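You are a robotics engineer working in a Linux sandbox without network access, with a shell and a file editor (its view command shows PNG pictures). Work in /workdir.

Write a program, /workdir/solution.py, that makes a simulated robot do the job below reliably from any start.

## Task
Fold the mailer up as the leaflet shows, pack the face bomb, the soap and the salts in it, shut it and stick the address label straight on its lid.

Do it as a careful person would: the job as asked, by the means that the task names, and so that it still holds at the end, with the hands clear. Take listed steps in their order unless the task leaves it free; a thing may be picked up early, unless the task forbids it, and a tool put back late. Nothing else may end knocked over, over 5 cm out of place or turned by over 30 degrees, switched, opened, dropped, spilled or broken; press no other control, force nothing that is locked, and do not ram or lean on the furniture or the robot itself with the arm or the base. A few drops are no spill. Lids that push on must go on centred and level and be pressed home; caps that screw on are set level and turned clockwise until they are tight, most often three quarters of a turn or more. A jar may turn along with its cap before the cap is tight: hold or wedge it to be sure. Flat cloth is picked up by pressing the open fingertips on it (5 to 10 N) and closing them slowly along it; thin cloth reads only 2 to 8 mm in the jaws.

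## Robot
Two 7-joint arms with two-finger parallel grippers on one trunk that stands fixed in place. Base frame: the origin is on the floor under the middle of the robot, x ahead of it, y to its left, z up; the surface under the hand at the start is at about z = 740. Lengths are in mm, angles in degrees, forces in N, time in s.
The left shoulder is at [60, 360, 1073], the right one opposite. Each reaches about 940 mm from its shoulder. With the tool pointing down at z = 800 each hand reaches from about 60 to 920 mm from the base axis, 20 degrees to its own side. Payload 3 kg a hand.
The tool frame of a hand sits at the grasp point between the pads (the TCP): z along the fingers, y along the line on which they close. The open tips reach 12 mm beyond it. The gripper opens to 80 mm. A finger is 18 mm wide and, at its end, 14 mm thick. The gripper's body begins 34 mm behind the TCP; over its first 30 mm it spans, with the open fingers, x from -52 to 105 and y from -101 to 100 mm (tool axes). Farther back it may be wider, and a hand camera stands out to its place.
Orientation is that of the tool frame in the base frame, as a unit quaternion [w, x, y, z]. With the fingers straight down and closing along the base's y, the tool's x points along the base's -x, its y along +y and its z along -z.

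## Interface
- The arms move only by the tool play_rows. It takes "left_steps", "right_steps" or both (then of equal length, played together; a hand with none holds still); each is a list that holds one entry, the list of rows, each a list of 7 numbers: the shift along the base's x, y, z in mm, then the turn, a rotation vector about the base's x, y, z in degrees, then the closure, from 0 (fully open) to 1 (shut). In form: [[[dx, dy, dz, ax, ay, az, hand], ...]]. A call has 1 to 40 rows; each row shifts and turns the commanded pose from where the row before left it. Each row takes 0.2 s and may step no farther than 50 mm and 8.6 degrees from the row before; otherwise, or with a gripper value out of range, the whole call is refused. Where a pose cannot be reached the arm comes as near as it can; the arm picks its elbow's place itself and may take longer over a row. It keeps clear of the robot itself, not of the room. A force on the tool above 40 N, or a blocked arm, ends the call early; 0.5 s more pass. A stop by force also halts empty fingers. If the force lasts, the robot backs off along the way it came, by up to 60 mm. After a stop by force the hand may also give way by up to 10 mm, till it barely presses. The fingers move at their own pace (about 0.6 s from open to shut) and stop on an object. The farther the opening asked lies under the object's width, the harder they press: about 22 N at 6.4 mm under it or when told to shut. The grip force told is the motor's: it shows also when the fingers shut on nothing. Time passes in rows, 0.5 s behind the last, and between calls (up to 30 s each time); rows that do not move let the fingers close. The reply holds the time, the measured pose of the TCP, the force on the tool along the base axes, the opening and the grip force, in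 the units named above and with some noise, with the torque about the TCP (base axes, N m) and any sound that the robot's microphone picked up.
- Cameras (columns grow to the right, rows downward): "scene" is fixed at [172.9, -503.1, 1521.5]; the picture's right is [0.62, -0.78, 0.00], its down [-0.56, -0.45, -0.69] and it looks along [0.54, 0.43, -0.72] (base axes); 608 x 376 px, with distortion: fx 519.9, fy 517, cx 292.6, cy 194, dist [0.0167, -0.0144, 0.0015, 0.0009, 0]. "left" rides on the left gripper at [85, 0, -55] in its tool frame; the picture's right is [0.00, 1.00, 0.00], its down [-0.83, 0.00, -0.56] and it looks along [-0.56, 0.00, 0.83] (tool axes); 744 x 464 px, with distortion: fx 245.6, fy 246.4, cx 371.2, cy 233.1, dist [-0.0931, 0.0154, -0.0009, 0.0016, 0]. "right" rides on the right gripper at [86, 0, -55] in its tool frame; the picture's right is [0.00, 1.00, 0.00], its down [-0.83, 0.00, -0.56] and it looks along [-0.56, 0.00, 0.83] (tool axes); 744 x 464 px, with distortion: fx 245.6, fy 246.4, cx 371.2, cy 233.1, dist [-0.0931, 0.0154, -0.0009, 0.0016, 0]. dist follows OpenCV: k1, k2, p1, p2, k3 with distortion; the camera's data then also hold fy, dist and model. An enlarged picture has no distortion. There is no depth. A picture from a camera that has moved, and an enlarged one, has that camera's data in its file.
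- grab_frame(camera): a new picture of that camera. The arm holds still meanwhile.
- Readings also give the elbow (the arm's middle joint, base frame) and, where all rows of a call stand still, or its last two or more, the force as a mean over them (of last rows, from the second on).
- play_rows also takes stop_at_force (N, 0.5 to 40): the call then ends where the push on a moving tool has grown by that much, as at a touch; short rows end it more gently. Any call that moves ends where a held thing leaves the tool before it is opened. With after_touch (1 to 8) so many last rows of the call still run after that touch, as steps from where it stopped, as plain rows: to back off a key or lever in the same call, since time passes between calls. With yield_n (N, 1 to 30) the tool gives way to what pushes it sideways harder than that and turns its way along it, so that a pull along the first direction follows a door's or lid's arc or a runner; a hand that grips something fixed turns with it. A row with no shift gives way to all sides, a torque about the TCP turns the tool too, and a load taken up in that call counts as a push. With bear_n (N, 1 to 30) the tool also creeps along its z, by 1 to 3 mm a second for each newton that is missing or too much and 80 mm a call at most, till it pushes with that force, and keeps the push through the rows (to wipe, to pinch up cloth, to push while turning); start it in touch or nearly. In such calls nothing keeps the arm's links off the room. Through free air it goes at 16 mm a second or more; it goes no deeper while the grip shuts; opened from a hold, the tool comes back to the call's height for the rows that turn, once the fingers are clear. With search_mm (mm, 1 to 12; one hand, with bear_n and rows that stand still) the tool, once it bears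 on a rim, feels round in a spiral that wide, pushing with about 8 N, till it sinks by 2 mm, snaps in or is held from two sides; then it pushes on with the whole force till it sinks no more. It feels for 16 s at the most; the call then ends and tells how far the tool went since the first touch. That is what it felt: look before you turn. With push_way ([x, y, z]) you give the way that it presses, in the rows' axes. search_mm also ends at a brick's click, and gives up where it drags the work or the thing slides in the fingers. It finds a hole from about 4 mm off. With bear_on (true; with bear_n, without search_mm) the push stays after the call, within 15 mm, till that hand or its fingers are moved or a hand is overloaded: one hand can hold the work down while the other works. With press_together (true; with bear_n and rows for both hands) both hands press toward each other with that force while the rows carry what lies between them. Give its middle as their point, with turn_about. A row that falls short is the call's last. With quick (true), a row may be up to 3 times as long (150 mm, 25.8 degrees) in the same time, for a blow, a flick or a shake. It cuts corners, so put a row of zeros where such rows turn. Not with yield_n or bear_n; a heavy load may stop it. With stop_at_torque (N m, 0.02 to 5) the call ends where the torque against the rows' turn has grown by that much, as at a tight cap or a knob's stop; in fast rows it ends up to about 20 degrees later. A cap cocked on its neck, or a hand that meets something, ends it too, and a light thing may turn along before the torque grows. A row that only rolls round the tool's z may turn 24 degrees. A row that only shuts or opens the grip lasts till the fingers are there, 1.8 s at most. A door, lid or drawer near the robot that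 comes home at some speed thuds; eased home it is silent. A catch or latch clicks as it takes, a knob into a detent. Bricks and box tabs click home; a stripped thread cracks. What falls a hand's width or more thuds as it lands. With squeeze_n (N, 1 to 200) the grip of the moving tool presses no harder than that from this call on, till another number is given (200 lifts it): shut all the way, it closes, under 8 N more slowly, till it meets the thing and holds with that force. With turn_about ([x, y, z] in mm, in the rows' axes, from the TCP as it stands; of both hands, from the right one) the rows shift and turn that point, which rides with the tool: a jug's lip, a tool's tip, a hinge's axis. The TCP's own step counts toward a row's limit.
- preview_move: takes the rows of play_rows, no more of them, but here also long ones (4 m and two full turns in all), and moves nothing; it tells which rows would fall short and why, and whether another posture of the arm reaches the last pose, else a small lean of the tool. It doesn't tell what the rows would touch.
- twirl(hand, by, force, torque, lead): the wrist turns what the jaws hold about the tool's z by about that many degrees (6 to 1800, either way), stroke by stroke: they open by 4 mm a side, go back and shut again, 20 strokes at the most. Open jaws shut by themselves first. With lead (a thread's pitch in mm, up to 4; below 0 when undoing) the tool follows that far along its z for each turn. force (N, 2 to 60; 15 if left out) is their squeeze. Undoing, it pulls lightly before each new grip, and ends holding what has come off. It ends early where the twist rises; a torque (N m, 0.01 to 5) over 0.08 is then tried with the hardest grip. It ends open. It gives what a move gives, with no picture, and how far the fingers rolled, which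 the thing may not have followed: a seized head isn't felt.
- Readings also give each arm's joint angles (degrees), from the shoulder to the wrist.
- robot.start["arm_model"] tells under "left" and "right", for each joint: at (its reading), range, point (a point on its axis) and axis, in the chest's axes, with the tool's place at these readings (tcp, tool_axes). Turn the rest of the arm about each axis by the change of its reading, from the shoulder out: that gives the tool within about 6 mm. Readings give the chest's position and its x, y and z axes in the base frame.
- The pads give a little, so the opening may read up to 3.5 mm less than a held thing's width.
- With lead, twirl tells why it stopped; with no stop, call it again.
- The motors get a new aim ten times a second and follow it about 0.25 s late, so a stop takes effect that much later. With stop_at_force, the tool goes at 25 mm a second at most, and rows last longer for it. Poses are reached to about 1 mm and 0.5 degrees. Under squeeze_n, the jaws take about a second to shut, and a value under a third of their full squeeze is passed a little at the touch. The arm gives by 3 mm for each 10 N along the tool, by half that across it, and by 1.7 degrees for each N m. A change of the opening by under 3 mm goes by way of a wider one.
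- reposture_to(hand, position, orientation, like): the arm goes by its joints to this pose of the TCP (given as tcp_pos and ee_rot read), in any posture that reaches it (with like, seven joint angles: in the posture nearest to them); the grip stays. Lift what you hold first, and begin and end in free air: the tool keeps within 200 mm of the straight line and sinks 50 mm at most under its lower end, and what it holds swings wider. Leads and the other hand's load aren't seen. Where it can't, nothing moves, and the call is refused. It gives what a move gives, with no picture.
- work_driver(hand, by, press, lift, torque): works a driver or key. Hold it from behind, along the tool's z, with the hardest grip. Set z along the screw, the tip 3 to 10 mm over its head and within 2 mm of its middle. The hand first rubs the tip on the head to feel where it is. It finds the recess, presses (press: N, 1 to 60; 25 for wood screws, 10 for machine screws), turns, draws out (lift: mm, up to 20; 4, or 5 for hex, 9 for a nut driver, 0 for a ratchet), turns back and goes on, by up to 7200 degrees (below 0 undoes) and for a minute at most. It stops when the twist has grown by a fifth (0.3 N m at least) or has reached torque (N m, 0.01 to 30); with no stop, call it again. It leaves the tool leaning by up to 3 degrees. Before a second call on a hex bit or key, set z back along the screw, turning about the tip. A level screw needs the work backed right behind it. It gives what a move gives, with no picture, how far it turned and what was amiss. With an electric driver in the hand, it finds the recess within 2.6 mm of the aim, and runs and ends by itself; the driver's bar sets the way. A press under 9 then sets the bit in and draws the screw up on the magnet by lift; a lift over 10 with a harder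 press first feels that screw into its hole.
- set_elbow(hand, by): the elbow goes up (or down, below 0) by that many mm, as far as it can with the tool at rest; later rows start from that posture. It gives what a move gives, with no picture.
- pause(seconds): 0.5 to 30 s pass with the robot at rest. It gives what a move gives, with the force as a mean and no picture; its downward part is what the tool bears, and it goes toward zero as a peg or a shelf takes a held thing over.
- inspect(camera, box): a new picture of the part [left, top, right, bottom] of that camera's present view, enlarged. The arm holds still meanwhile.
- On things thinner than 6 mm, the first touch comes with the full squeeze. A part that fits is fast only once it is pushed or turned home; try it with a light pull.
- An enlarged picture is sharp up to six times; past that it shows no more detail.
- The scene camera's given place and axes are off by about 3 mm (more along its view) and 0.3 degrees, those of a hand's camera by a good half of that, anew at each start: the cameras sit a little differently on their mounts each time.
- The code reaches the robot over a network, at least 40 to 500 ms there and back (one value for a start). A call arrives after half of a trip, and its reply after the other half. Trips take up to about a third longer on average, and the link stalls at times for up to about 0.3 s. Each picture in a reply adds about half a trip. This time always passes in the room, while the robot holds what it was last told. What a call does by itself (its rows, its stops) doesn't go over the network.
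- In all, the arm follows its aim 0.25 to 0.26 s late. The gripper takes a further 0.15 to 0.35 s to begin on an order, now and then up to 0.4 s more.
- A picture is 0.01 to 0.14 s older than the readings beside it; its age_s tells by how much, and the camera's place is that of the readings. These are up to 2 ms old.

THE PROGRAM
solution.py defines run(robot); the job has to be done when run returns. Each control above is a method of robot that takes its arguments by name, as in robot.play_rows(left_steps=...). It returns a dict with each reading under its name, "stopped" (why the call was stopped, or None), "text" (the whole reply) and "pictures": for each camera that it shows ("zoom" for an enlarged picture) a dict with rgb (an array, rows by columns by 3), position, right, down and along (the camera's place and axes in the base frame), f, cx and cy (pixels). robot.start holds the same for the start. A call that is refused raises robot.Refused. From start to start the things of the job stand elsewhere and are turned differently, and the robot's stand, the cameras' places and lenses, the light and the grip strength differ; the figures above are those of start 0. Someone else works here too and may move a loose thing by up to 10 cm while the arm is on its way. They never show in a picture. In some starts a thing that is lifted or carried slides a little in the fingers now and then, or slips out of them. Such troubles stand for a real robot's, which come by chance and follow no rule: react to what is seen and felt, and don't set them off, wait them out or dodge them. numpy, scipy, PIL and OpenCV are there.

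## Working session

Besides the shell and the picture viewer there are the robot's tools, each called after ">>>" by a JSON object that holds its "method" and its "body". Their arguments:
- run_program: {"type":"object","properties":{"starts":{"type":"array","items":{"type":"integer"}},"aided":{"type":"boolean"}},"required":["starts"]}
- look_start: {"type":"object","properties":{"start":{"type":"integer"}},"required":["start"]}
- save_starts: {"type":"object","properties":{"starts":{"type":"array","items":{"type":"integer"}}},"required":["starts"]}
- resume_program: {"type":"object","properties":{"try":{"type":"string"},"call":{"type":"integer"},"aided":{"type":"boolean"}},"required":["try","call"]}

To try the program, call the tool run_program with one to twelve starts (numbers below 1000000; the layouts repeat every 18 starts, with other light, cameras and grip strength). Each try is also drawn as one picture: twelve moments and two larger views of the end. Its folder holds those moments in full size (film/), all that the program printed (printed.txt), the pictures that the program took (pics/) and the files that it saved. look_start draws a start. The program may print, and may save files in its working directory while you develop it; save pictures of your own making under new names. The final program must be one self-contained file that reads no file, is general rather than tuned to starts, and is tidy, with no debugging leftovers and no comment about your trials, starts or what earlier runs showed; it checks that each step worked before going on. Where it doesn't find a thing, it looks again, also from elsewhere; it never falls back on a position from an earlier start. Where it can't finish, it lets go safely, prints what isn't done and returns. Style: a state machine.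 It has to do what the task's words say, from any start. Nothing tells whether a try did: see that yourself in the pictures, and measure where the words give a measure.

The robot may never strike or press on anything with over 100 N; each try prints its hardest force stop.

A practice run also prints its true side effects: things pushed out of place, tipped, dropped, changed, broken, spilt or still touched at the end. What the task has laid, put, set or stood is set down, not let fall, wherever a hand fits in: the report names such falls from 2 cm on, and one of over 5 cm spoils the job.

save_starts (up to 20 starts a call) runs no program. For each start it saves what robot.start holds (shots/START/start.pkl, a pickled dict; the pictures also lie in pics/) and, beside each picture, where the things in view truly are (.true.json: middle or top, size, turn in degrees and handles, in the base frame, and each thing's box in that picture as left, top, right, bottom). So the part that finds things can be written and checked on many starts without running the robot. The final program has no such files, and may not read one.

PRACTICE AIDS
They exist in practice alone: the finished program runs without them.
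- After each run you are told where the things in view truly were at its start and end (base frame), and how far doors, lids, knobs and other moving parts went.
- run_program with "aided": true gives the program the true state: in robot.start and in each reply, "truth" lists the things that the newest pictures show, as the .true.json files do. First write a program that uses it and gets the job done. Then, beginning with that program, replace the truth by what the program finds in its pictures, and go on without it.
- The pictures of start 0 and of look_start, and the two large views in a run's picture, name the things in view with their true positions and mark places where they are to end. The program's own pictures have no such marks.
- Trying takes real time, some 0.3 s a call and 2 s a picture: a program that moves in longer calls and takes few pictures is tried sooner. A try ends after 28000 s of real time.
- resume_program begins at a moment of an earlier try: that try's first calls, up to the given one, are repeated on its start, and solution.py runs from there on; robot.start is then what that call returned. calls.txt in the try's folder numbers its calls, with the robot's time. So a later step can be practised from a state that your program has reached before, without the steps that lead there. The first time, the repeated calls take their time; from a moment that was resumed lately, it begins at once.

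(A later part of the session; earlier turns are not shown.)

>>> {"method": "run_program", "body": {"starts": [400,401,402,403,404,405,406,407,408,409,410,411]}}

```text
start 400: the program ran to its end; ended at 806 s after 360 calls; force stops 0; side effects: none; picture: runs/089_start400/film.png
truly, at the start (base frame, mm): mailer middle [578.0, -73.0, 741.0], turned -105.0 degrees; face bomb middle [866.0, 281.0, 756.0], turned 34.0 degrees; mailer inside top [581.0, -74.0, 743.0], turned -105.0 degrees; soap middle [781.0, 278.0, 754.0], turned 92.0 degrees; salts middle [696.0, 275.0, 755.0], turned 92.0 degrees; address label middle [679.0, -375.0, 815.0], turned -57.0 degrees; mailer right back ear middle [625.0, -209.0, 741.0], turned to 0.0 degrees (shut 90.0, open 0.0); label feeder middle [715.0, -352.0, 777.0], turned -57.0 degrees; mailer right lid wing middle [709.0, -221.0, 741.0], turned to 0.0 degrees (shut 90.0, open 0.0); mailer right outer wall middle [544.0, -196.0, 741.0], turned to -0.0 degrees (shut 90.0, open 0.0); mailer right wall top middle [536.0, -227.0, 741.0], turned to 0.0 degrees (shut 90.0, open 0.0); mailer right inner wall middle [527.0, -258.0, 741.0], turned to 0.0 degrees (shut 90.0, open 0.0); mailer back wall middle [658.0, -95.0, 741.0], turned to -0.0 degrees (shut 90.0, open 0.0); mailer left inner wall middle [628.0, 112.0, 741.0], turned to 0.0 degrees (shut 90.0, open 0.0); mailer lid middle [736.0, -116.0, 741.0], turned to -0.0 degrees (shut 90.0, open 0.0); mailer left wall top middle [620.0, 81.0, 741.0], turned to 0.0 degrees (shut 90.0, open 0.0)
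truly, at the end (base frame, mm): address label middle [541.0, -29.0, 799.0], turned -96.0 degrees; mailer right wall top middle [529.0, -122.0, 800.0], turned to 88.3 degrees (shut 90.0, open 0.0); mailer left wall top middle [549.0, 68.0, 800.0], turned to 87.0 degrees (shut 90.0, open 0.0); mailer right front ear middle [497.0, -118.0, 771.0], turned to 89.4 degrees (shut 90.0, open 0.0); mailer left front ear middle [516.0, 71.0, 771.0], turned to 89.4 degrees (shut 90.0, open 0.0); mailer right lid wing middle [531.0, -113.0, 776.0], turned to 91.2 degrees (shut 90.0, open 0.0); mailer left lid wing middle [549.0, 59.0, 776.0], turned to 91.1 degrees (shut 90.0, open 0.0); mailer right outer wall middle [529.0, -125.0, 771.0], turned to 89.5 degrees (shut 90.0, open 0.0); mailer left outer wall middle [549.0, 71.0, 771.0], turned to 89.5 degrees (shut 90.0, open 0.0); mailer right inner wall middle [529.0, -118.0, 771.0], turned to 91.0 degrees (shut 90.0, open 0.0); mailer left inner wall middle [548.0, 64.0, 771.0], turned to 92.3 degrees (shut 90.0, open 0.0); mailer lid middle [539.0, -27.0, 797.0], turned to 91.3 degrees (shut 90.0, open 0.0); mailer front wall middle [483.0, -21.0, 770.0], turned to 85.5 degrees (shut 90.0, open 0.0); mailer tuck flap middle [488.0, -21.0, 769.0], turned to 88.1 degrees (shut 90.0, open 0.0); mailer back wall middle [592.0, -32.0, 771.0], turned to 91.2 degrees (shut 90.0, open 0.0); label feeder middle [715.0, -352.0, 777.0], turned -57.0 degrees
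truly, parts that move: mailer right back ear turns from 90 (shut) to 0 (open) degrees: 0 at the start, -11.2 to 147.6 on the way, 89.5 at the end; mailer right lid wing turns from 90 (shut) to 0 (open) degrees: 0 at the start, 0 to 157.5 on the way, 91.2 at the end; mailer right outer wall turns from 90 (shut) to 0 (open) degrees: -0 at the start, -0 to 90.4 on the way, 89.5 at the end; mailer right wall top turns from 90 (shut) to 0 (open) degrees: 0 at the start, 0 to 96.9 on the way, 88.3 at the end; mailer right inner wall turns from 90 (shut) to 0 (open) degrees: 0 at the start, 0 to 105.5 on the way, 91 at the end; mailer back wall turns from 90 (shut) to 0 (open) degrees: -0 at the start, -0 to 146.7 on the way, 91.2 at the end; mailer left inner wall turns from 90 (shut) to 0 (open) degrees: 0 at the start, 0 to 109.5 on the way, 92.3 at the end; mailer lid turns from 90 (shut) to 0 (open) degrees: -0 at the start, -31.4 to 91.3 on the way, 91.3 at the end

start 401: the program ran to its end; ended at 834 s after 382 calls; force stops 0; side effects: none; picture: runs/089_start401/film.png
truly, at the start (base frame, mm): mailer middle [599.0, -133.0, 741.0], turned -102.0 degrees; face bomb middle [751.0, 243.0, 756.0], turned 43.0 degrees; mailer inside top [603.0, -134.0, 743.0], turned -102.0 degrees; soap middle [668.0, 227.0, 754.0], turned 101.0 degrees; salts middle [584.0, 211.0, 755.0], turned 101.0 degrees; address label middle [692.0, -411.0, 815.0], turned -75.0 degrees; mailer right front ear middle [494.0, -231.0, 741.0], turned to -0.0 degrees (shut 90.0, open 0.0); mailer right outer wall middle [571.0, -258.0, 741.0], turned to -0.0 degrees (shut 90.0, open 0.0); mailer right wall top middle [564.0, -289.0, 741.0], turned to 0.0 degrees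 (shut 90.0, open 0.0); mailer right inner wall middle [558.0, -320.0, 741.0], turned to 0.0 degrees (shut 90.0, open 0.0); mailer front wall middle [518.0, -115.0, 741.0], turned to 0.0 degrees (shut 90.0, open 0.0); mailer right back ear middle [653.0, -266.0, 741.0], turned to 0.0 degrees (shut 90.0, open 0.0); order pan middle [668.0, 227.0, 745.0], turned 101.0 degrees; mailer back wall middle [680.0, -151.0, 741.0], turned to -0.0 degrees (shut 90.0, open 0.0); mailer left front ear middle [544.0, 0.0, 741.0], turned to -0.0 degrees (shut 90.0, open 0.0); mailer right lid wing middle [737.0, -274.0, 741.0], turned to 0.0 degrees (shut 90.0, open 0.0)
truly, at the end (base frame, mm): address label middle [549.0, -89.0, 799.0], turned -99.0 degrees; mailer right wall top middle [533.0, -183.0, 800.0], turned to 87.0 degrees (shut 90.0, open 0.0); mailer left wall top middle [561.0, 5.0, 800.0], turned to 85.2 degrees (shut 90.0, open 0.0); mailer right front ear middle [501.0, -178.0, 771.0], turned to 89.4 degrees (shut 90.0, open 0.0); mailer left front ear middle [529.0, 10.0, 771.0], turned to 89.4 degrees (shut 90.0, open 0.0); mailer right lid wing middle [535.0, -174.0, 776.0], turned to 92.0 degrees (shut 90.0, open 0.0); mailer left lid wing middle [560.0, -3.0, 776.0], turned to 91.1 degrees (shut 90.0, open 0.0); mailer right outer wall middle [533.0, -186.0, 771.0], turned to 89.5 degrees (shut 90.0, open 0.0); mailer left outer wall middle [562.0, 9.0, 771.0], turned to 89.5 degrees (shut 90.0, open 0.0); mailer right inner wall middle [534.0, -179.0, 771.0], turned to 92.3 degrees (shut 90.0, open 0.0); mailer left inner wall middle [560.0, 1.0, 772.0], turned to 94.0 degrees (shut 90.0, open 0.0); mailer lid middle [547.0, -89.0, 797.0], turned to 91.3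 degrees (shut 90.0, open 0.0); mailer front wall middle [491.0, -81.0, 770.0], turned to 85.4 degrees (shut 90.0, open 0.0); mailer tuck flap middle [496.0, -81.0, 769.0], turned to 88.1 degrees (shut 90.0, open 0.0); mailer back wall middle [600.0, -97.0, 771.0], turned to 91.2 degrees (shut 90.0, open 0.0); order pan middle [668.0, 227.0, 745.0], turned 101.0 degrees
truly, parts that move: mailer right front ear turns from 90 (shut) to 0 (open) degrees: -0 at the start, -26 to 156.1 on the way, 89.4 at the end; mailer right outer wall turns from 90 (shut) to 0 (open) degrees: -0 at the start, -0 to 90.4 on the way, 89.5 at the end; mailer right wall top turns from 90 (shut) to 0 (open) degrees: 0 at the start, 0 to 98.1 on the way, 87 at the end; mailer right inner wall turns from 90 (shut) to 0 (open) degrees: 0 at the start, 0 to 109.4 on the way, 92.3 at the end; mailer front wall turns from 90 (shut) to 0 (open) degrees: 0 at the start, 0 to 145.7 on the way, 85.4 at the end; mailer right back ear turns from 90 (shut) to 0 (open) degrees: 0 at the start, -9.1 to 146.9 on the way, 89.5 at the end; mailer back wall turns from 90 (shut) to 0 (open) degrees: -0 at the start, -0 to 145.6 on the way, 91.2 at the end; mailer left front ear turns from 90 (shut) to 0 (open) degrees: -0 at the start, -26 to 152.9 on the way, 89.4 at the end

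start 402: the program ran to its end; ended at 868 s after 411 calls; force stops 1, the hardest at 40 N; side effects: none; picture: runs/089_start402/film.png
truly, at the start (base frame, mm): mailer middle [495.0, -125.0, 741.0], turned -81.0 degrees; face bomb middle [431.0, 201.0, 756.0], turned -147.0 degrees; mailer inside top [499.0, -124.0, 743.0], turned -81.0 degrees; soap middle [516.0, 202.0, 754.0], turned -89.0 degrees; salts middle [601.0, 203.0, 755.0], turned -89.0 degrees; address label middle [633.0, -490.0, 815.0], turned -119.0 degrees; order pan middle [516.0, 202.0, 745.0], turned -89.0 degrees; mailer left inner wall middle [466.0, 64.0, 741.0], turned to 0.0 degrees (shut 90.0, open 0.0); mailer left wall top middle [471.0, 33.0, 741.0], turned to 0.0 degrees (shut 90.0, open 0.0); mailer left back ear middle [557.0, 5.0, 741.0], turned to 0.0 degrees (shut 90.0, open 0.0); mailer left outer wall middle [475.0, 1.0, 741.0], turned to -0.0 degrees (shut 90.0, open 0.0); red air hose middle [691.0, 400.0, 751.0]; mailer left lid wing middle [642.0, 7.0, 741.0], turned to 0.0 degrees (shut 90.0, open 0.0); mailer right outer wall middle [514.0, -251.0, 741.0], turned to -0.0 degrees (shut 90.0, open 0.0); mailer right wall top middle [519.0, -283.0, 741.0], turned to 0.0 degrees (shut 90.0, open 0.0); mailer right front ear middle [432.0, -255.0, 741.0], turned to -0.0 degrees (shut 90.0, open 0.0)
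truly, at the end (base frame, mm): address label middle [543.0, -78.0, 799.0], turned -97.0 degrees; mailer left wall top middle [552.0, 15.0, 800.0], turned to 86.4 degrees (shut 90.0, open 0.0); mailer right wall top middle [530.0, -174.0, 800.0], turned to 86.4 degrees (shut 90.0, open 0.0); mailer right front ear middle [497.0, -170.0, 771.0], turned to 89.4 degrees (shut 90.0, open 0.0); mailer left front ear middle [520.0, 19.0, 771.0], turned to 89.4 degrees (shut 90.0, open 0.0); mailer left lid wing middle [553.0, 6.0, 776.0], turned to 90.8 degrees (shut 90.0, open 0.0); mailer right lid wing middle [533.0, -165.0, 776.0], turned to 94.6 degrees (shut 90.0, open 0.0); mailer left outer wall middle [553.0, 18.0, 771.0], turned to 89.5 degrees (shut 90.0, open 0.0); mailer right outer wall middle [529.0, -178.0, 771.0], turned to 89.5 degrees (shut 90.0, open 0.0); mailer left inner wall middle [552.0, 11.0, 771.0], turned to 92.9 degrees (shut 90.0, open 0.0); mailer right inner wall middle [530.0, -170.0, 771.0], turned to 92.9 degrees (shut 90.0, open 0.0); mailer lid middle [543.0, -80.0, 797.0], turned to 92.7 degrees (shut 90.0, open 0.0); mailer front wall middle [485.0, -73.0, 770.0], turned to 85.6 degrees (shut 90.0, open 0.0); mailer tuck flap middle [491.0, -74.0, 769.0], turned to 86.5 degrees (shut 90.0, open 0.0); order pan middle [516.0, 202.0, 745.0], turned -89.0 degrees; mailer back wall middle [595.0, -86.0, 771.0], turned to 89.8 degrees (shut 90.0, open 0.0)
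truly, parts that move: mailer left inner wall turns from 90 (shut) to 0 (open) degrees: 0 at the start, 0 to 110.5 on the way, 92.9 at the end; mailer left wall top turns from 90 (shut) to 0 (open) degrees: 0 at the start, -0.8 to 96 on the way, 86.4 at the end; mailer left back ear turns from 90 (shut) to 0 (open) degrees: 0 at the start, -25.4 to 150.6 on the way, 89.5 at the end; mailer left outer wall turns from 90 (shut) to 0 (open) degrees: -0 at the start, -0.1 to 90.4 on the way, 89.5 at the end; mailer left lid wing turns from 90 (shut) to 0 (open) degrees: 0 at the start, 0 to 156.3 on the way, 90.8 at the end; mailer right outer wall turns from 90 (shut) to 0 (open) degrees: -0 at the start, -0 to 90.4 on the way, 89.5 at the end; mailer right wall top turns from 90 (shut) to 0 (open) degrees: 0 at the start, 0 to 96.7 on the way, 86.4 at the end; mailer right front ear turns from 90 (shut) to 0 (open) degrees: -0 at the start, -23 to 154.1 on the way, 89.4 at the end
face bomb: the face bomb has been moved

start 403: the program ran to its end; ended at 1024 s after 383 calls; force stops 0; side effects: none; picture: runs/089_start403/film.png
truly, at the start (base frame, mm): mailer middle [611.0, -170.0, 741.0], turned -7.0 degrees; face bomb middle [647.0, 222.0, 756.0], turned 21.0 degrees; mailer inside top [612.0, -166.0, 743.0], turned -7.0 degrees; soap middle [564.0, 238.0, 754.0], turned 79.0 degrees; salts middle [480.0, 255.0, 755.0], turned 79.0 degrees; address label middle [518.0, -414.0, 815.0], turned -62.0 degrees; mailer front wall middle [601.0, -252.0, 741.0], turned to 0.0 degrees (shut 90.0, open 0.0); label feeder middle [556.0, -395.0, 777.0], turned -62.0 degrees; mailer left front ear middle [483.0, -236.0, 741.0], turned to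 -0.0 degrees (shut 90.0, open 0.0); mailer right front ear middle [719.0, -266.0, 741.0], turned to -0.0 degrees (shut 90.0, open 0.0); mailer left outer wall middle [485.0, -154.0, 741.0], turned to -0.0 degrees (shut 90.0, open 0.0); mailer right outer wall middle [738.0, -186.0, 741.0], turned to -0.0 degrees (shut 90.0, open 0.0); mailer back wall middle [622.0, -87.0, 741.0], turned to -0.0 degrees (shut 90.0, open 0.0); mailer left wall top middle [453.0, -150.0, 741.0], turned to 0.0 degrees (shut 90.0, open 0.0); mailer right wall top middle [770.0, -190.0, 741.0], turned to 0.0 degrees (shut 90.0, open 0.0); order pan middle [564.0, 238.0, 745.0], turned 79.0 degrees
truly, at the end (base frame, mm): address label middle [535.0, -36.0, 799.0], turned -97.0 degrees; mailer left wall top middle [545.0, 59.0, 800.0], turned to 86.6 degrees (shut 90.0, open 0.0); mailer right wall top middle [522.0, -130.0, 800.0], turned to 86.9 degrees (shut 90.0, open 0.0); mailer left front ear middle [513.0, 63.0, 771.0], turned to 89.4 degrees (shut 90.0, open 0.0); mailer right front ear middle [490.0, -126.0, 771.0], turned to 89.4 degrees (shut 90.0, open 0.0); mailer left lid wing middle [545.0, 50.0, 776.0], turned to 91.4 degrees (shut 90.0, open 0.0); mailer right lid wing middle [524.0, -121.0, 776.0], turned to 93.3 degrees (shut 90.0, open 0.0); mailer left outer wall middle [546.0, 62.0, 771.0], turned to 89.5 degrees (shut 90.0, open 0.0); mailer right outer wall middle [522.0, -133.0, 771.0], turned to 89.5 degrees (shut 90.0, open 0.0); mailer left inner wall middle [545.0, 55.0, 771.0], turned to 92.6 degrees (shut 90.0, open 0.0); mailer right inner wall middle [522.0, -126.0, 771.0], turned to 92.4 degrees (shut 90.0, open 0.0); mailer lid middle [534.0, -36.0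, 797.0], turned to 91.3 degrees (shut 90.0, open 0.0); mailer front wall middle [478.0, -29.0, 770.0], turned to 85.6 degrees (shut 90.0, open 0.0); mailer tuck flap middle [483.0, -29.0, 769.0], turned to 88.2 degrees (shut 90.0, open 0.0); order pan middle [564.0, 238.0, 745.0], turned 79.0 degrees; mailer back wall middle [587.0, -42.0, 771.0], turned to 91.3 degrees (shut 90.0, open 0.0)
truly, parts that move: mailer front wall turns from 90 (shut) to 0 (open) degrees: 0 at the start, 0 to 146.8 on the way, 85.6 at the end; mailer left front ear turns from 90 (shut) to 0 (open) degrees: -0 at the start, -27.9 to 153.1 on the way, 89.4 at the end; mailer right front ear turns from 90 (shut) to 0 (open) degrees: -0 at the start, -27.9 to 153.4 on the way, 89.4 at the end; mailer left outer wall turns from 90 (shut) to 0 (open) degrees: -0 at the start, -0.1 to 90.4 on the way, 89.5 at the end; mailer right outer wall turns from 90 (shut) to 0 (open) degrees: -0 at the start, -0 to 90.5 on the way, 89.5 at the end; mailer back wall turns from 90 (shut) to 0 (open) degrees: -0 at the start, -0.1 to 147.1 on the way, 91.3 at the end; mailer left wall top turns from 90 (shut) to 0 (open) degrees: 0 at the start, -0.8 to 95.4 on the way, 86.6 at the end; mailer right wall top turns from 90 (shut) to 0 (open) degrees: 0 at the start, 0 to 97.2 on the way, 86.9 at the end

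start 404: the program ran to its end; ended at 882 s after 379 calls; force stops 1, the hardest at 40 N; side effects: none; picture: runs/089_start404/film.png
truly, at the start (base frame, mm): mailer middle [567.0, 38.0, 741.0], turned -93.0 degrees; face bomb middle [444.0, 461.0, 756.0], turned 155.0 degrees; mailer inside top [571.0, 37.0, 743.0], turned -93.0 degrees; soap middle [490.0, 389.0, 754.0], turned -147.0 degrees; salts middle [536.0, 318.0, 755.0], turned -147.0 degrees; address label middle [574.0, -268.0, 815.0], turned -117.0 degrees; label feeder middle [612.0, -287.0, 777.0], turned -117.0 degrees; mailer right back ear middle [642.0, -85.0, 741.0], turned to 0.0 degrees (shut 90.0, open 0.0); mailer right inner wall middle [556.0, -154.0, 741.0], turned to 0.0 degrees (shut 90.0, open 0.0); mailer right wall top middle [558.0, -122.0, 741.0], turned to 0.0 degrees (shut 90.0, open 0.0); order pan middle [490.0, 389.0, 745.0], turned -147.0 degrees; mailer right outer wall middle [560.0, -90.0, 741.0], turned to -0.0 degrees (shut 90.0, open 0.0); mailer right lid wing middle [726.0, -80.0, 741.0], turned to 0.0 degrees (shut 90.0, open 0.0); mailer right front ear middle [479.0, -76.0, 741.0], turned to -0.0 degrees (shut 90.0, open 0.0); mailer left inner wall middle [577.0, 229.0, 741.0], turned to 0.0 degrees (shut 90.0, open 0.0); mailer left front ear middle [492.0, 161.0, 741.0], turned to -0.0 degrees (shut 90.0, open 0.0)
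truly, at the end (base frame, mm): address label middle [534.0, 3.0, 799.0], turned -95.0 degrees; mailer right wall top middle [525.0, -93.0, 800.0], turned to 86.0 degrees (shut 90.0, open 0.0); mailer left wall top middle [541.0, 97.0, 800.0], turned to 86.7 degrees (shut 90.0, open 0.0); mailer right front ear middle [493.0, -90.0, 771.0], turned to 89.4 degrees (shut 90.0, open 0.0); mailer left front ear middle [508.0, 100.0, 771.0], turned to 89.4 degrees (shut 90.0, open 0.0); mailer right lid wing middle [527.0, -83.0, 776.0], turned to 95.1 degrees (shut 90.0, open 0.0); mailer left lid wing middle [542.0, 88.0, 776.0], turned to 91.1 degrees (shut 90.0, open 0.0); mailer right outer wall middle [525.0, -96.0, 771.0], turned to 89.5 degrees (shut 90.0, open 0.0); mailer left outer wall middle [541.0, 100.0, 771.0], turned to 89.5 degrees (shut 90.0, open 0.0); mailer right inner wall middle [526.0, -89.0, 771.0], turned to 93.3 degrees (shut 90.0, open 0.0); mailer left inner wall middle [541.0, 93.0, 771.0], turned to 92.6 degrees (shut 90.0, open 0.0); mailer lid middle [534.0, 2.0, 797.0], turned to 91.7 degrees (shut 90.0, open 0.0); mailer front wall middle [477.0, 7.0, 770.0], turned to 84.9 degrees (shut 90.0, open 0.0); mailer tuck flap middle [482.0, 6.0, 769.0], turned to 87.6 degrees (shut 90.0, open 0.0); mailer back wall middle [587.0, -2.0, 771.0], turned to 90.8 degrees (shut 90.0, open 0.0); label feeder middle [612.0, -287.0, 777.0], turned -117.0 degrees
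truly, parts that move: mailer right back ear turns from 90 (shut) to 0 (open) degrees: 0 at the start, -10.3 to 147.1 on the way, 89.5 at the end; mailer right inner wall turns from 90 (shut) to 0 (open) degrees: 0 at the start, 0 to 109.1 on the way, 93.3 at the end; mailer right wall top turns from 90 (shut) to 0 (open) degrees: 0 at the start, 0 to 97.8 on the way, 86 at the end; mailer right outer wall turns from 90 (shut) to 0 (open) degrees: -0 at the start, -0 to 90.3 on the way, 89.5 at the end; mailer right lid wing turns from 90 (shut) to 0 (open) degrees: 0 at the start, -0.7 to 163 on the way, 95.1 at the end; mailer right front ear turns from 90 (shut) to 0 (open) degrees: -0 at the start, -22.9 to 154.9 on the way, 89.4 at the end; mailer left inner wall turns from 90 (shut) to 0 (open) degrees: 0 at the start, 0 to 108 on the way, 92.6 at the end; mailer left front ear turns from 90 (shut) to 0 (open) degrees: -0 at the start, -22.9 to 155.9 on the way, 89.4 at the end

start 405: the program ran to its end; ended at 918 s after 379 calls; force stops 3, the hardest at 40 N; side effects: none; picture: runs/089_start405/film.png
truly, at the start (base frame, mm): mailer middle [499.0, 41.0, 741.0], turned -56.0 degrees; face bomb middle [522.0, 294.0, 756.0], turned -40.0 degrees; mailer inside top [503.0, 43.0, 743.0], turned -56.0 degrees; soap middle [496.0, 374.0, 754.0], turned 18.0 degrees; salts middle [470.0, 455.0, 755.0], turned 18.0 degrees; address label middle [594.0, -341.0, 815.0], turned -125.0 degrees; order pan middle [496.0, 374.0, 745.0], turned 18.0 degrees; mailer left inner wall middle [391.0, 199.0, 741.0], turned to 0.0 degrees (shut 90.0, open 0.0); mailer right wall top middle [590.0, -91.0, 741.0], turned to 0.0 degrees (shut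 90.0, open 0.0); mailer right inner wall middle [608.0, -117.0, 741.0], turned to 0.0 degrees (shut 90.0, open 0.0); mailer right outer wall middle [571.0, -64.0, 741.0], turned to -0.0 degrees (shut 90.0, open 0.0); mailer left lid wing middle [574.0, 224.0, 741.0], turned to 0.0 degrees (shut 90.0, open 0.0); mailer left back ear middle [500.0, 185.0, 741.0], turned to 0.0 degrees (shut 90.0, open 0.0); mailer right front ear middle [499.0, -103.0, 741.0], turned to -0.0 degrees (shut 90.0, open 0.0); mailer left wall top middle [409.0, 173.0, 741.0], turned to 0.0 degrees (shut 90.0, open 0.0); mailer right back ear middle [634.0, -11.0, 741.0], turned to 0.0 degrees (shut 90.0, open 0.0)
truly, at the end (base frame, mm): address label middle [540.0, -20.0, 799.0], turned -95.0 degrees; mailer left wall top middle [545.0, 80.0, 800.0], turned to 86.3 degrees (shut 90.0, open 0.0); mailer right wall top middle [530.0, -110.0, 800.0], turned to 86.4 degrees (shut 90.0, open 0.0); mailer left front ear middle [513.0, 83.0, 771.0], turned to 89.4 degrees (shut 90.0, open 0.0); mailer right front ear middle [497.0, -107.0, 771.0], turned to 89.4 degrees (shut 90.0, open 0.0); mailer left lid wing middle [546.0, 71.0, 776.0], turned to 91.2 degrees (shut 90.0, open 0.0); mailer right lid wing middle [532.0, -101.0, 776.0], turned to 92.2 degrees (shut 90.0, open 0.0); mailer left outer wall middle [546.0, 83.0, 771.0], turned to 89.5 degrees (shut 90.0, open 0.0); mailer right outer wall middle [529.0, -113.0, 771.0], turned to 89.5 degrees (shut 90.0, open 0.0); mailer left inner wall middle [545.0, 76.0, 771.0], turned to 93.0 degrees (shut 90.0, open 0.0); mailer right inner wall middle [530.0, -106.0, 771.0], turned to 92.9 degrees (shut 90.0, open 0.0); mailer lid middle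 [539.0, -15.0, 797.0], turned to 92.3 degrees (shut 90.0, open 0.0); mailer front wall middle [482.0, -10.0, 770.0], turned to 85.7 degrees (shut 90.0, open 0.0); mailer tuck flap middle [487.0, -11.0, 769.0], turned to 87.0 degrees (shut 90.0, open 0.0); mailer back wall middle [591.0, -19.0, 771.0], turned to 90.2 degrees (shut 90.0, open 0.0); order pan middle [496.0, 374.0, 745.0], turned 18.0 degrees
truly, parts that move: mailer left inner wall turns from 90 (shut) to 0 (open) degrees: 0 at the start, 0 to 102.2 on the way, 93 at the end; mailer right wall top turns from 90 (shut) to 0 (open) degrees: 0 at the start, 0 to 97.1 on the way, 86.4 at the end; mailer right inner wall turns from 90 (shut) to 0 (open) degrees: 0 at the start, 0 to 108.4 on the way, 92.9 at the end; mailer right outer wall turns from 90 (shut) to 0 (open) degrees: -0 at the start, -0 to 90.5 on the way, 89.5 at the end; mailer left lid wing turns from 90 (shut) to 0 (open) degrees: 0 at the start, 0 to 157.1 on the way, 91.2 at the end; mailer left back ear turns from 90 (shut) to 0 (open) degrees: 0 at the start, -24.9 to 152.7 on the way, 89.5 at the end; mailer right front ear turns from 90 (shut) to 0 (open) degrees: -0 at the start, -27.9 to 152.8 on the way, 89.4 at the end; mailer left wall top turns from 90 (shut) to 0 (open) degrees: 0 at the start, -0.8 to 96.9 on the way, 86.3 at the end

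start 406: the program ran to its end; ended at 922 s after 371 calls; force stops 1, the hardest at 40 N; side effects: none; picture: runs/089_start406/film.png
truly, at the start (base frame, mm): mailer middle [537.0, -73.0, 741.0], turned -106.0 degrees; face bomb middle [715.0, 306.0, 756.0], turned 40.0 degrees; mailer inside top [541.0, -74.0, 743.0], turned -106.0 degrees; soap middle [631.0, 293.0, 754.0], turned 98.0 degrees; salts middle [547.0, 281.0, 755.0], turned 98.0 degrees; address label middle [576.0, -341.0, 815.0], turned -57.0 degrees; label feeder middle [612.0, -317.0, 777.0], turned -57.0 degrees; mailer right lid wing middle [666.0, -222.0, 741.0], turned to 0.0 degrees (shut 90.0, open 0.0); mailer right back ear middle [583.0, -209.0, 741.0], turned to 0.0 degrees (shut 90.0, open 0.0); mailer lid middle [695.0, -118.0, 741.0], turned to -0.0 degrees (shut 90.0, open 0.0); mailer back wall middle [617.0, -96.0, 741.0], turned to -0.0 degrees (shut 90.0, open 0.0); mailer right outer wall middle [502.0, -195.0, 741.0], turned to -0.0 degrees (shut 90.0, open 0.0); mailer right wall top middle [493.0, -227.0, 741.0], turned to 0.0 degrees (shut 90.0, open 0.0); mailer tuck flap middle [770.0, -139.0, 741.0], turned to -0.0 degrees (shut 90.0, open 0.0); mailer right inner wall middle [485.0, -257.0, 741.0], turned to 0.0 degrees (shut 90.0, open 0.0); mailer right front ear middle [426.0, -164.0, 741.0], turned to -0.0 degrees (shut 90.0, open 0.0)
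truly, at the end (base frame, mm): address label middle [539.0, -14.0, 799.0], turned -95.0 degrees; mailer right wall top middle [529.0, -108.0, 800.0], turned to 85.3 degrees (shut 90.0, open 0.0); mailer left wall top middle [543.0, 82.0, 800.0], turned to 85.5 degrees (shut 90.0, open 0.0); mailer right front ear middle [497.0, -105.0, 771.0], turned to 89.4 degrees (shut 90.0, open 0.0); mailer left front ear middle [511.0, 85.0, 771.0], turned to 89.4 degrees (shut 90.0, open 0.0); mailer right lid wing middle [532.0, -98.0, 776.0], turned to 94.6 degrees (shut 90.0, open 0.0); mailer left lid wing middle [545.0, 73.0, 776.0], turned to 92.4 degrees (shut 90.0, open 0.0); mailer right outer wall middle [529.0, -111.0, 771.0], turned to 89.5 degrees (shut 90.0, open 0.0); mailer left outer wall middle [544.0, 86.0, 771.0], turned to 89.5 degrees (shut 90.0, open 0.0); mailer right inner wall middle [530.0, -104.0, 772.0], turned to 94.0 degrees (shut 90.0, open 0.0); mailer left inner wall middle [543.0, 78.0, 772.0], turned to 93.7 degrees (shut 90.0, open 0.0); mailer lid middle [538.0, -13.0, 797.0], turned to 92.4 degrees (shut 90.0, open 0.0); mailer front wall middle [480.0, -8.0, 770.0], turned to 85.8 degrees (shut 90.0, open 0.0); mailer tuck flap middle [486.0, -9.0, 769.0], turned to 86.9 degrees (shut 90.0, open 0.0); mailer back wall middle [590.0, -17.0, 771.0], turned to 90.1 degrees (shut 90.0, open 0.0); label feeder middle [612.0, -317.0, 777.0], turned -57.0 degrees
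truly, parts that move: mailer right lid wing turns from 90 (shut) to 0 (open) degrees: 0 at the start, 0 to 162.2 on the way, 94.6 at the end; mailer right back ear turns from 90 (shut) to 0 (open) degrees: 0 at the start, -12 to 145.5 on the way, 89.5 at the end; mailer lid turns from 90 (shut) to 0 (open) degrees: -0 at the start, -33.2 to 92.5 on the way, 92.4 at the end; mailer back wall turns from 90 (shut) to 0 (open) degrees: -0 at the start, -0 to 147.1 on the way, 90.1 at the end; mailer right outer wall turns from 90 (shut) to 0 (open) degrees: -0 at the start, -0 to 90.4 on the way, 89.5 at the end; mailer right wall top turns from 90 (shut) to 0 (open) degrees: 0 at the start, 0 to 91.4 on the way, 85.3 at the end; mailer tuck flap turns from 90 (shut) to 0 (open) degrees: -0 at the start, -0 to 111 on the way, 86.9 at the end; mailer right inner wall turns from 90 (shut) to 0 (open) degrees: 0 at the start, 0 to 109.8 on the way, 94 at the end

start 407: the program ran to its end; ended at 956 s after 395 calls; force stops 1, the hardest at 40 N; side effects: none; picture: runs/089_start407/film.png
truly, at the start (base frame, mm): mailer middle [700.0, 146.0, 741.0], turned 109.0 degrees; face bomb middle [480.0, 522.0, 756.0], turned 134.0 degrees; mailer inside top [697.0, 145.0, 743.0], turned 109.0 degrees; soap middle [498.0, 439.0, 754.0], turned -168.0 degrees; salts middle [516.0, 356.0, 755.0], turned -168.0 degrees; address label middle [626.0, -299.0, 815.0], turned -86.0 degrees; order pan middle [498.0, 439.0, 745.0], turned -168.0 degrees; mailer tuck flap middle [471.0, 69.0, 741.0], turned to -0.0 degrees (shut 90.0, open 0.0); mailer left lid wing middle [578.0, -9.0, 741.0], turned to 0.0 degrees (shut 90.0, open 0.0); mailer lid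 middle [545.0, 94.0, 741.0], turned to -0.0 degrees (shut 90.0, open 0.0); mailer right lid wing middle [509.0, 196.0, 741.0], turned to 0.0 degrees (shut 90.0, open 0.0); mailer right inner wall middle [639.0, 328.0, 741.0], turned to 0.0 degrees (shut 90.0, open 0.0); mailer right back ear middle [585.0, 233.0, 741.0], turned to 0.0 degrees (shut 90.0, open 0.0); mailer right wall top middle [650.0, 298.0, 741.0], turned to 0.0 degrees (shut 90.0, open 0.0); mailer left back ear middle [661.0, 8.0, 741.0], turned to 0.0 degrees (shut 90.0, open 0.0); mailer right outer wall middle [660.0, 267.0, 741.0], turned to -0.0 degrees (shut 90.0, open 0.0)
truly, at the end (base frame, mm): address label middle [534.0, -6.0, 799.0], turned -94.0 degrees; mailer left wall top middle [538.0, 88.0, 800.0], turned to 87.1 degrees (shut 90.0, open 0.0); mailer right wall top middle [525.0, -102.0, 800.0], turned to 87.0 degrees (shut 90.0, open 0.0); mailer left front ear middle [506.0, 90.0, 771.0], turned to 89.4 degrees (shut 90.0, open 0.0); mailer right front ear middle [493.0, -100.0, 771.0], turned to 89.4 degrees (shut 90.0, open 0.0); mailer right lid wing middle [528.0, -94.0, 776.0], turned to 91.4 degrees (shut 90.0, open 0.0); mailer left lid wing middle [539.0, 78.0, 776.0], turned to 92.5 degrees (shut 90.0, open 0.0); mailer left outer wall middle [539.0, 91.0, 771.0], turned to 89.5 degrees (shut 90.0, open 0.0); mailer right outer wall middle [525.0, -106.0, 771.0], turned to 89.5 degrees (shut 90.0, open 0.0); mailer left inner wall middle [538.0, 84.0, 771.0], turned to 92.2 degrees (shut 90.0, open 0.0); mailer right inner wall middle [525.0, -99.0, 771.0], turned to 92.3 degrees (shut 90.0, open 0.0); mailer lid middle [533.0, -8.0, 797.0], turned to 92.4 degrees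 (shut 90.0, open 0.0); mailer front wall middle [476.0, -4.0, 770.0], turned to 85.4 degrees (shut 90.0, open 0.0); mailer tuck flap middle [481.0, -4.0, 769.0], turned to 86.9 degrees (shut 90.0, open 0.0); mailer back wall middle [586.0, -11.0, 771.0], turned to 90.1 degrees (shut 90.0, open 0.0); label feeder middle [668.0, -296.0, 777.0], turned -86.0 degrees
truly, parts that move: mailer tuck flap turns from 90 (shut) to 0 (open) degrees: -0 at the start, -0 to 110.2 on the way, 86.9 at the end; mailer left lid wing turns from 90 (shut) to 0 (open) degrees: 0 at the start, 0 to 158.6 on the way, 92.5 at the end; mailer lid turns from 90 (shut) to 0 (open) degrees: -0 at the start, -33 to 92.5 on the way, 92.4 at the end; mailer right lid wing turns from 90 (shut) to 0 (open) degrees: 0 at the start, 0 to 157 on the way, 91.4 at the end; mailer right inner wall turns from 90 (shut) to 0 (open) degrees: 0 at the start, 0 to 109.4 on the way, 92.3 at the end; mailer right back ear turns from 90 (shut) to 0 (open) degrees: 0 at the start, -11.1 to 143.8 on the way, 89.5 at the end; mailer right wall top turns from 90 (shut) to 0 (open) degrees: 0 at the start, 0 to 94.6 on the way, 87 at the end; mailer left back ear turns from 90 (shut) to 0 (open) degrees: 0 at the start, -24.8 to 151.6 on the way, 89.5 at the end

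start 408: the program ran to its end; ended at 952 s after 391 calls; force stops 0; side effects: none; picture: runs/089_start408/film.png
truly, at the start (base frame, mm): mailer middle [636.0, -55.0, 741.0], turned -176.0 degrees; face bomb middle [535.0, 331.0, 756.0], turned 130.0 degrees; mailer inside top [636.0, -59.0, 743.0], turned -176.0 degrees; soap middle [547.0, 247.0, 754.0], turned -172.0 degrees; salts middle [560.0, 163.0, 755.0], turned -172.0 degrees; address label middle [655.0, -390.0, 815.0], turned -110.0 degrees; mailer right back ear middle [523.0, -144.0, 741.0], turned to 0.0 degrees (shut 90.0, open 0.0); order pan middle [547.0, 247.0, 745.0], turned -172.0 degrees; mailer right lid wing middle [539.0, -227.0, 741.0], turned to 0.0 degrees (shut 90.0, open 0.0); mailer back wall middle [641.0, -138.0, 741.0], turned to -0.0 degrees (shut 90.0, open 0.0); mailer right outer wall middle [508.0, -63.0, 741.0], turned to -0.0 degrees (shut 90.0, open 0.0); mailer right wall top middle [476.0, -66.0, 741.0], turned to 0.0 degrees (shut 90.0, open 0.0); mailer lid middle [647.0, -219.0, 741.0], turned to -0.0 degrees (shut 90.0, open 0.0); mailer right inner wall middle [444.0, -68.0, 741.0], turned to 0.0 degrees (shut 90.0, open 0.0); mailer right front ear middle [512.0, 19.0, 741.0], turned to -0.0 degrees (shut 90.0, open 0.0); mailer tuck flap middle [652.0, -296.0, 741.0], turned to -0.0 degrees (shut 90.0, open 0.0)
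truly, at the end (base frame, mm): address label middle [543.0, -110.0, 799.0], turned -101.0 degrees; mailer right wall top middle [526.0, -205.0, 800.0], turned to 88.2 degrees (shut 90.0, open 0.0); mailer left wall top middle [559.0, -17.0, 800.0], turned to 87.1 degrees (shut 90.0, open 0.0); mailer right front ear middle [494.0, -199.0, 771.0], turned to 89.4 degrees (shut 90.0, open 0.0); mailer left front ear middle [527.0, -12.0, 771.0], turned to 89.4 degrees (shut 90.0, open 0.0); mailer right lid wing middle [528.0, -196.0, 776.0], turned to 92.5 degrees (shut 90.0, open 0.0); mailer left lid wing middle [558.0, -26.0, 776.0], turned to 92.8 degrees (shut 90.0, open 0.0); mailer right outer wall middle [525.0, -208.0, 771.0], turned to 89.5 degrees (shut 90.0, open 0.0); mailer left outer wall middle [560.0, -14.0, 771.0], turned to 89.5 degrees (shut 90.0, open 0.0); mailer right inner wall middle [526.0, -201.0, 771.0], turned to 91.1 degrees (shut 90.0, open 0.0); mailer left inner wall middle [558.0, -21.0, 771.0], turned to 92.2 degrees (shut 90.0, open 0.0); mailer lid middle [543.0, -111.0, 797.0], turned to 91.3 degrees (shut 90.0, open 0.0); mailer front wall middle [487.0, -101.0, 770.0], turned to 85.7 degrees (shut 90.0, open 0.0); mailer tuck flap middle [492.0, -102.0, 769.0], turned to 88.2 degrees (shut 90.0, open 0.0); mailer back wall middle [595.0, -120.0, 771.0], turned to 91.2 degrees (shut 90.0, open 0.0); order pan middle [547.0, 247.0, 745.0], turned -172.0 degrees
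truly, parts that move: mailer right back ear turns from 90 (shut) to 0 (open) degrees: 0 at the start, -10.7 to 145.6 on the way, 89.5 at the end; mailer right lid wing turns from 90 (shut) to 0 (open) degrees: 0 at the start, 0 to 159 on the way, 92.5 at the end; mailer back wall turns from 90 (shut) to 0 (open) degrees: -0 at the start, -0.1 to 146.4 on the way, 91.2 at the end; mailer right outer wall turns from 90 (shut) to 0 (open) degrees: -0 at the start, -0 to 90.5 on the way, 89.5 at the end; mailer right wall top turns from 90 (shut) to 0 (open) degrees: 0 at the start, 0 to 94.4 on the way, 88.2 at the end; mailer lid turns from 90 (shut) to 0 (open) degrees: -0 at the start, -32.9 to 91.3 on the way, 91.3 at the end; mailer right inner wall turns from 90 (shut) to 0 (open) degrees: 0 at the start, 0 to 99.5 on the way, 91.1 at the end; mailer right front ear turns from 90 (shut) to 0 (open) degrees: -0 at the start, -25.8 to 153.8 on the way, 89.4 at the end

start 409: the program ran to its end; ended at 855 s after 394 calls; force stops 1, the hardest at 40 N; side effects: none; picture: runs/089_start409/film.png
truly, at the start (base frame, mm): mailer middle [521.0, -144.0, 741.0], turned -61.0 degrees; face bomb middle [479.0, 166.0, 756.0], turned -75.0 degrees; mailer inside top [525.0, -142.0, 743.0], turned -61.0 degrees; soap middle [503.0, 248.0, 754.0], turned -17.0 degrees; salts middle [527.0, 329.0, 755.0], turned -17.0 degrees; address label middle [539.0, -499.0, 815.0], turned -55.0 degrees; mailer right outer wall middle [582.0, -256.0, 741.0], turned to -0.0 degrees (shut 90.0, open 0.0); mailer right front ear middle [506.0, -287.0, 741.0], turned to -0.0 degrees (shut 90.0, open 0.0); mailer right wall top middle [598.0, -284.0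, 741.0], turned to 0.0 degrees (shut 90.0, open 0.0); mailer front wall middle [449.0, -184.0, 741.0], turned to 0.0 degrees (shut 90.0, open 0.0); mailer right inner wall middle [613.0, -312.0, 741.0], turned to 0.0 degrees (shut 90.0, open 0.0); mailer right back ear middle [650.0, -209.0, 741.0], turned to 0.0 degrees (shut 90.0, open 0.0); mailer back wall middle [594.0, -104.0, 741.0], turned to -0.0 degrees (shut 90.0, open 0.0); red hose plug middle [821.0, 310.0, 785.0], turned -90.0 degrees; red air hose middle [691.0, 400.0, 751.0]; blue hose plug middle [821.0, 365.0, 785.0], turned -90.0 degrees
truly, at the end (base frame, mm): address label middle [535.0, -123.0, 799.0], turned -104.0 degrees; mailer right wall top middle [514.0, -213.0, 800.0], turned to 87.2 degrees (shut 90.0, open 0.0); mailer left wall top middle [559.0, -28.0, 800.0], turned to 86.9 degrees (shut 90.0, open 0.0); mailer right front ear middle [482.0, -205.0, 771.0], turned to 89.4 degrees (shut 90.0, open 0.0); mailer left front ear middle [527.0, -20.0, 771.0], turned to 89.4 degrees (shut 90.0, open 0.0); mailer left lid wing middle [557.0, -36.0, 776.0], turned to 90.6 degrees (shut 90.0, open 0.0); mailer right lid wing middle [516.0, -204.0, 776.0], turned to 92.9 degrees (shut 90.0, open 0.0); mailer left outer wall middle [559.0, -24.0, 771.0], turned to 89.5 degrees (shut 90.0, open 0.0); mailer right outer wall middle [513.0, -216.0, 771.0], turned to 89.5 degrees (shut 90.0, open 0.0); mailer right inner wall middle [514.0, -209.0, 771.0], turned to 92.1 degrees (shut 90.0, open 0.0); mailer left inner wall middle [558.0, -31.0, 771.0], turned to 92.4 degrees (shut 90.0, open 0.0); mailer lid middle [537.0, -120.0, 797.0], turned to 91.4 degrees (shut 90.0, open 0.0); mailer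 front wall middle [481.0, -107.0, 770.0], turned to 85.6 degrees (shut 90.0, open 0.0); mailer tuck flap middle [486.0, -108.0, 769.0], turned to 88.0 degrees (shut 90.0, open 0.0); mailer back wall middle [588.0, -133.0, 771.0], turned to 91.1 degrees (shut 90.0, open 0.0); order pan middle [503.0, 248.0, 745.0], turned -17.0 degrees
truly, parts that move: mailer right outer wall turns from 90 (shut) to 0 (open) degrees: -0 at the start, -0 to 90.4 on the way, 89.5 at the end; mailer right front ear turns from 90 (shut) to 0 (open) degrees: -0 at the start, -27.3 to 156.3 on the way, 89.4 at the end; mailer right wall top turns from 90 (shut) to 0 (open) degrees: 0 at the start, 0 to 97.4 on the way, 87.2 at the end; mailer front wall turns from 90 (shut) to 0 (open) degrees: 0 at the start, 0 to 146.1 on the way, 85.6 at the end; mailer right inner wall turns from 90 (shut) to 0 (open) degrees: 0 at the start, 0 to 108.9 on the way, 92.1 at the end; mailer right back ear turns from 90 (shut) to 0 (open) degrees: 0 at the start, -11 to 143.4 on the way, 89.5 at the end; mailer back wall turns from 90 (shut) to 0 (open) degrees: -0 at the start, -0 to 146.6 on the way, 91.1 at the end; mailer lid turns from 90 (shut) to 0 (open) degrees: -0 at the start, -32.9 to 91.4 on the way, 91.4 at the end

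start 410: the program ran to its end; ended at 908 s after 415 calls; force stops 0; side effects: none; picture: runs/089_start410/film.png
truly, at the start (base frame, mm): mailer middle [690.0, -65.0, 741.0], turned 91.0 degrees; face bomb middle [635.0, 222.0, 756.0], turned -29.0 degrees; mailer inside top [686.0, -65.0, 743.0], turned 91.0 degrees; soap middle [594.0, 297.0, 754.0], turned 29.0 degrees; salts middle [552.0, 371.0, 755.0], turned 29.0 degrees; address label middle [636.0, -426.0, 815.0], turned -115.0 degrees; mailer left lid wing middle [527.0, -175.0, 741.0], turned to 0.0 degrees (shut 90.0, open 0.0); mailer left back ear middle [610.0, -184.0, 741.0], turned to 0.0 degrees (shut 90.0, open 0.0); order pan middle [594.0, 297.0, 745.0], turned 29.0 degrees; mailer lid middle [526.0, -67.0, 741.0], turned to -0.0 degrees (shut 90.0, open 0.0); mailer back wall middle [607.0, -66.0, 741.0], turned to -0.0 degrees (shut 90.0, open 0.0); mailer tuck flap middle [448.0, -68.0, 741.0], turned to -0.0 degrees (shut 90.0, open 0.0); mailer right inner wall middle [688.0, 127.0, 741.0], turned to 0.0 degrees (shut 90.0, open 0.0); mailer left outer wall middle [692.0, -192.0, 741.0], turned to -0.0 degrees (shut 90.0, open 0.0); mailer left wall top middle [692.0, -225.0, 741.0], turned to 0.0 degrees (shut 90.0, open 0.0); mailer right wall top middle [688.0, 95.0, 741.0], turned to 0.0 degrees (shut 90.0, open 0.0)
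truly, at the end (base frame, mm): address label middle [546.0, -120.0, 799.0], turned -102.0 degrees; mailer left wall top middle [563.0, -26.0, 800.0], turned to 85.7 degrees (shut 90.0, open 0.0); mailer right wall top middle [527.0, -213.0, 800.0], turned to 85.8 degrees (shut 90.0, open 0.0); mailer left front ear middle [531.0, -20.0, 771.0], turned to 89.4 degrees (shut 90.0, open 0.0); mailer right front ear middle [495.0, -207.0, 771.0], turned to 89.4 degrees (shut 90.0, open 0.0); mailer left lid wing middle [562.0, -34.0, 776.0], turned to 89.7 degrees (shut 90.0, open 0.0); mailer right lid wing middle [530.0, -204.0, 776.0], turned to 92.6 degrees (shut 90.0, open 0.0); mailer left outer wall middle [563.0, -23.0, 771.0], turned to 89.5 degrees (shut 90.0, open 0.0); mailer right outer wall middle [526.0, -216.0, 771.0], turned to 89.5 degrees (shut 90.0, open 0.0); mailer left inner wall middle [562.0, -30.0, 772.0], turned to 93.6 degrees (shut 90.0, open 0.0); mailer right inner wall middle [528.0, -209.0, 772.0], turned to 93.4 degrees (shut 90.0, open 0.0); mailer lid middle [545.0, -120.0, 797.0], turned to 91.5 degrees (shut 90.0, open 0.0); mailer front wall middle [489.0, -109.0, 770.0], turned to 85.4 degrees (shut 90.0, open 0.0); mailer tuck flap middle [494.0, -110.0, 769.0], turned to 87.9 degrees (shut 90.0, open 0.0); mailer back wall middle [597.0, -129.0, 771.0], turned to 91.0 degrees (shut 90.0, open 0.0); order pan middle [594.0, 297.0, 745.0], turned 29.0 degrees
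truly, parts that move: mailer left lid wing turns from 90 (shut) to 0 (open) degrees: 0 at the start, 0 to 156.3 on the way, 89.7 at the end; mailer left back ear turns from 90 (shut) to 0 (open) degrees: 0 at the start, -23.1 to 153.1 on the way, 89.5 at the end; mailer lid turns from 90 (shut) to 0 (open) degrees: -0 at the start, -32.6 to 91.5 on the way, 91.5 at the end; mailer back wall turns from 90 (shut) to 0 (open) degrees: -0 at the start, -0.1 to 146 on the way, 91 at the end; mailer tuck flap turns from 90 (shut) to 0 (open) degrees: -0 at the start, -0 to 111.5 on the way, 87.9 at the end; mailer right inner wall turns from 90 (shut) to 0 (open) degrees: 0 at the start, 0 to 110.5 on the way, 93.4 at the end; mailer left outer wall turns from 90 (shut) to 0 (open) degrees: -0 at the start, -0.1 to 90.4 on the way, 89.5 at the end; mailer left wall top turns from 90 (shut) to 0 (open) degrees: 0 at the start, -0.9 to 94.3 on the way, 85.7 at the end

start 411: the program ran to its end; ended at 936 s after 407 calls; force stops 0; side effects: none; picture: runs/089_start411/film.png
truly, at the start (base frame, mm): mailer middle [611.0, 29.0, 741.0], turned 151.0 degrees; face bomb middle [425.0, 352.0, 756.0], turned -163.0 degrees; mailer inside top [609.0, 25.0, 743.0], turned 151.0 degrees; soap middle [507.0, 329.0, 754.0], turned -105.0 degrees; salts middle [589.0, 307.0, 755.0], turned -105.0 degrees; address label middle [564.0, -329.0, 815.0], turned -121.0 degrees; mailer left lid wing middle [625.0, -168.0, 741.0], turned to 0.0 degrees (shut 90.0, open 0.0); label feeder middle [601.0, -351.0, 777.0], turned -121.0 degrees; mailer lid middle [531.0, -115.0, 741.0], turned to -0.0 degrees (shut 90.0, open 0.0); mailer tuck flap middle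 [493.0, -182.0, 741.0], turned to -0.0 degrees (shut 90.0, open 0.0); mailer left back ear middle [675.0, -101.0, 741.0], turned to 0.0 degrees (shut 90.0, open 0.0); mailer back wall middle [571.0, -44.0, 741.0], turned to -0.0 degrees (shut 90.0, open 0.0); mailer left outer wall middle [723.0, -34.0, 741.0], turned to -0.0 degrees (shut 90.0, open 0.0); mailer left wall top middle [751.0, -50.0, 741.0], turned to 0.0 degrees (shut 90.0, open 0.0); mailer right lid wing middle [436.0, -62.0, 741.0], turned to 0.0 degrees (shut 90.0, open 0.0); order pan middle [507.0, 329.0, 745.0], turned -105.0 degrees
truly, at the end (base frame, mm): address label middle [542.0, -13.0, 799.0], turned -96.0 degrees; mailer right wall top middle [532.0, -110.0, 800.0], turned to 86.3 degrees (shut 90.0, open 0.0); mailer left wall top middle [548.0, 80.0, 800.0], turned to 86.2 degrees (shut 90.0, open 0.0); mailer right front ear middle [500.0, -107.0, 771.0], turned to 89.4 degrees (shut 90.0, open 0.0); mailer left front ear middle [515.0, 82.0, 771.0], turned to 89.4 degrees (shut 90.0, open 0.0); mailer right lid wing middle [534.0, -102.0, 776.0], turned to 89.0 degrees (shut 90.0, open 0.0); mailer left lid wing middle [548.0, 71.0, 776.0], turned to 92.5 degrees (shut 90.0, open 0.0); mailer right outer wall middle [532.0, -113.0, 771.0], turned to 89.5 degrees (shut 90.0, open 0.0); mailer right inner wall middle [533.0, -106.0, 771.0], turned to 93.0 degrees (shut 90.0, open 0.0); mailer left outer wall middle [548.0, 83.0, 771.0], turned to 89.5 degrees (shut 90.0, open 0.0); mailer left inner wall middle [547.0, 76.0, 771.0], turned to 93.1 degrees (shut 90.0, open 0.0); mailer lid middle [541.0, -15.0, 797.0], turned to 91.8 degrees (shut 90.0, open 0.0); mailer front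 wall middle [484.0, -11.0, 770.0], turned to 85.0 degrees (shut 90.0, open 0.0); mailer tuck flap middle [489.0, -11.0, 769.0], turned to 87.5 degrees (shut 90.0, open 0.0); mailer back wall middle [593.0, -19.0, 771.0], turned to 90.7 degrees (shut 90.0, open 0.0); order pan middle [507.0, 329.0, 745.0], turned -105.0 degrees
truly, parts that move: mailer left lid wing turns from 90 (shut) to 0 (open) degrees: 0 at the start, 0 to 159.1 on the way, 92.5 at the end; mailer lid turns from 90 (shut) to 0 (open) degrees: -0 at the start, -32.1 to 91.8 on the way, 91.8 at the end; mailer tuck flap turns from 90 (shut) to 0 (open) degrees: -0 at the start, -0 to 109.8 on the way, 87.5 at the end; mailer left back ear turns from 90 (shut) to 0 (open) degrees: 0 at the start, -26 to 152.4 on the way, 89.5 at the end; mailer back wall turns from 90 (shut) to 0 (open) degrees: -0 at the start, -0.1 to 147 on the way, 90.7 at the end; mailer left outer wall turns from 90 (shut) to 0 (open) degrees: -0 at the start, -0.1 to 90.4 on the way, 89.5 at the end; mailer left wall top turns from 90 (shut) to 0 (open) degrees: 0 at the start, -0.9 to 97.2 on the way, 86.2 at the end; mailer right lid wing turns from 90 (shut) to 0 (open) degrees: 0 at the start, 0 to 153.4 on the way, 89 at the end
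```

```bash
cd /workdir && cat chk; ./chk 89; for d in runs/089_*; do echo "== $d: $(cat $d/printed.txt | tr '\n' '|')"; done; cmp solution.py final_v2.py
```

```text
#!/usr/bin/env python3
"""chk RUN : packed box and final label of each start -> pics/m.png"""
import sys,glob,json,cv2,numpy as np
ims=[]
for d in sorted(glob.glob('/workdir/runs/%03d_*'%int(sys.argv[1]))):
    js=[(f,json.load(open(f))) for f in sorted(glob.glob(d+'/pics/*_left.json'))]
    for z in (977.2,997.2):
        c=[f for f,j in js if abs(j['position'][2]-z)<3]
        im=cv2.imread(c[-1][:-4]+'png')[20:260,232:512].copy() if c else np.zeros((240,280,3),np.uint8)
        cv2.putText(im,d.split('start')[1],(4,16),0,.55,(0,0,255),2); ims.append(im)
cols=6; out=np.zeros((240*-(-len(ims)//cols),280*cols,3),np.uint8)
for k,i in enumerate(ims): out[k//cols*240:][:240,k%cols*280:][:,:280]=i
cv2.imwrite('/workdir/pics/m.png',out)
== runs/089_start400: 
== runs/089_start401: 
== runs/089_start402: face bomb: the face bomb has been moved|
== runs/089_start403: 
== runs/089_start404: 
== runs/089_start405: 
== runs/089_start406: 
== runs/089_start407: 
== runs/089_start408: 
== runs/089_start409: 
== runs/089_start410: 
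== runs/089_start411: 
```

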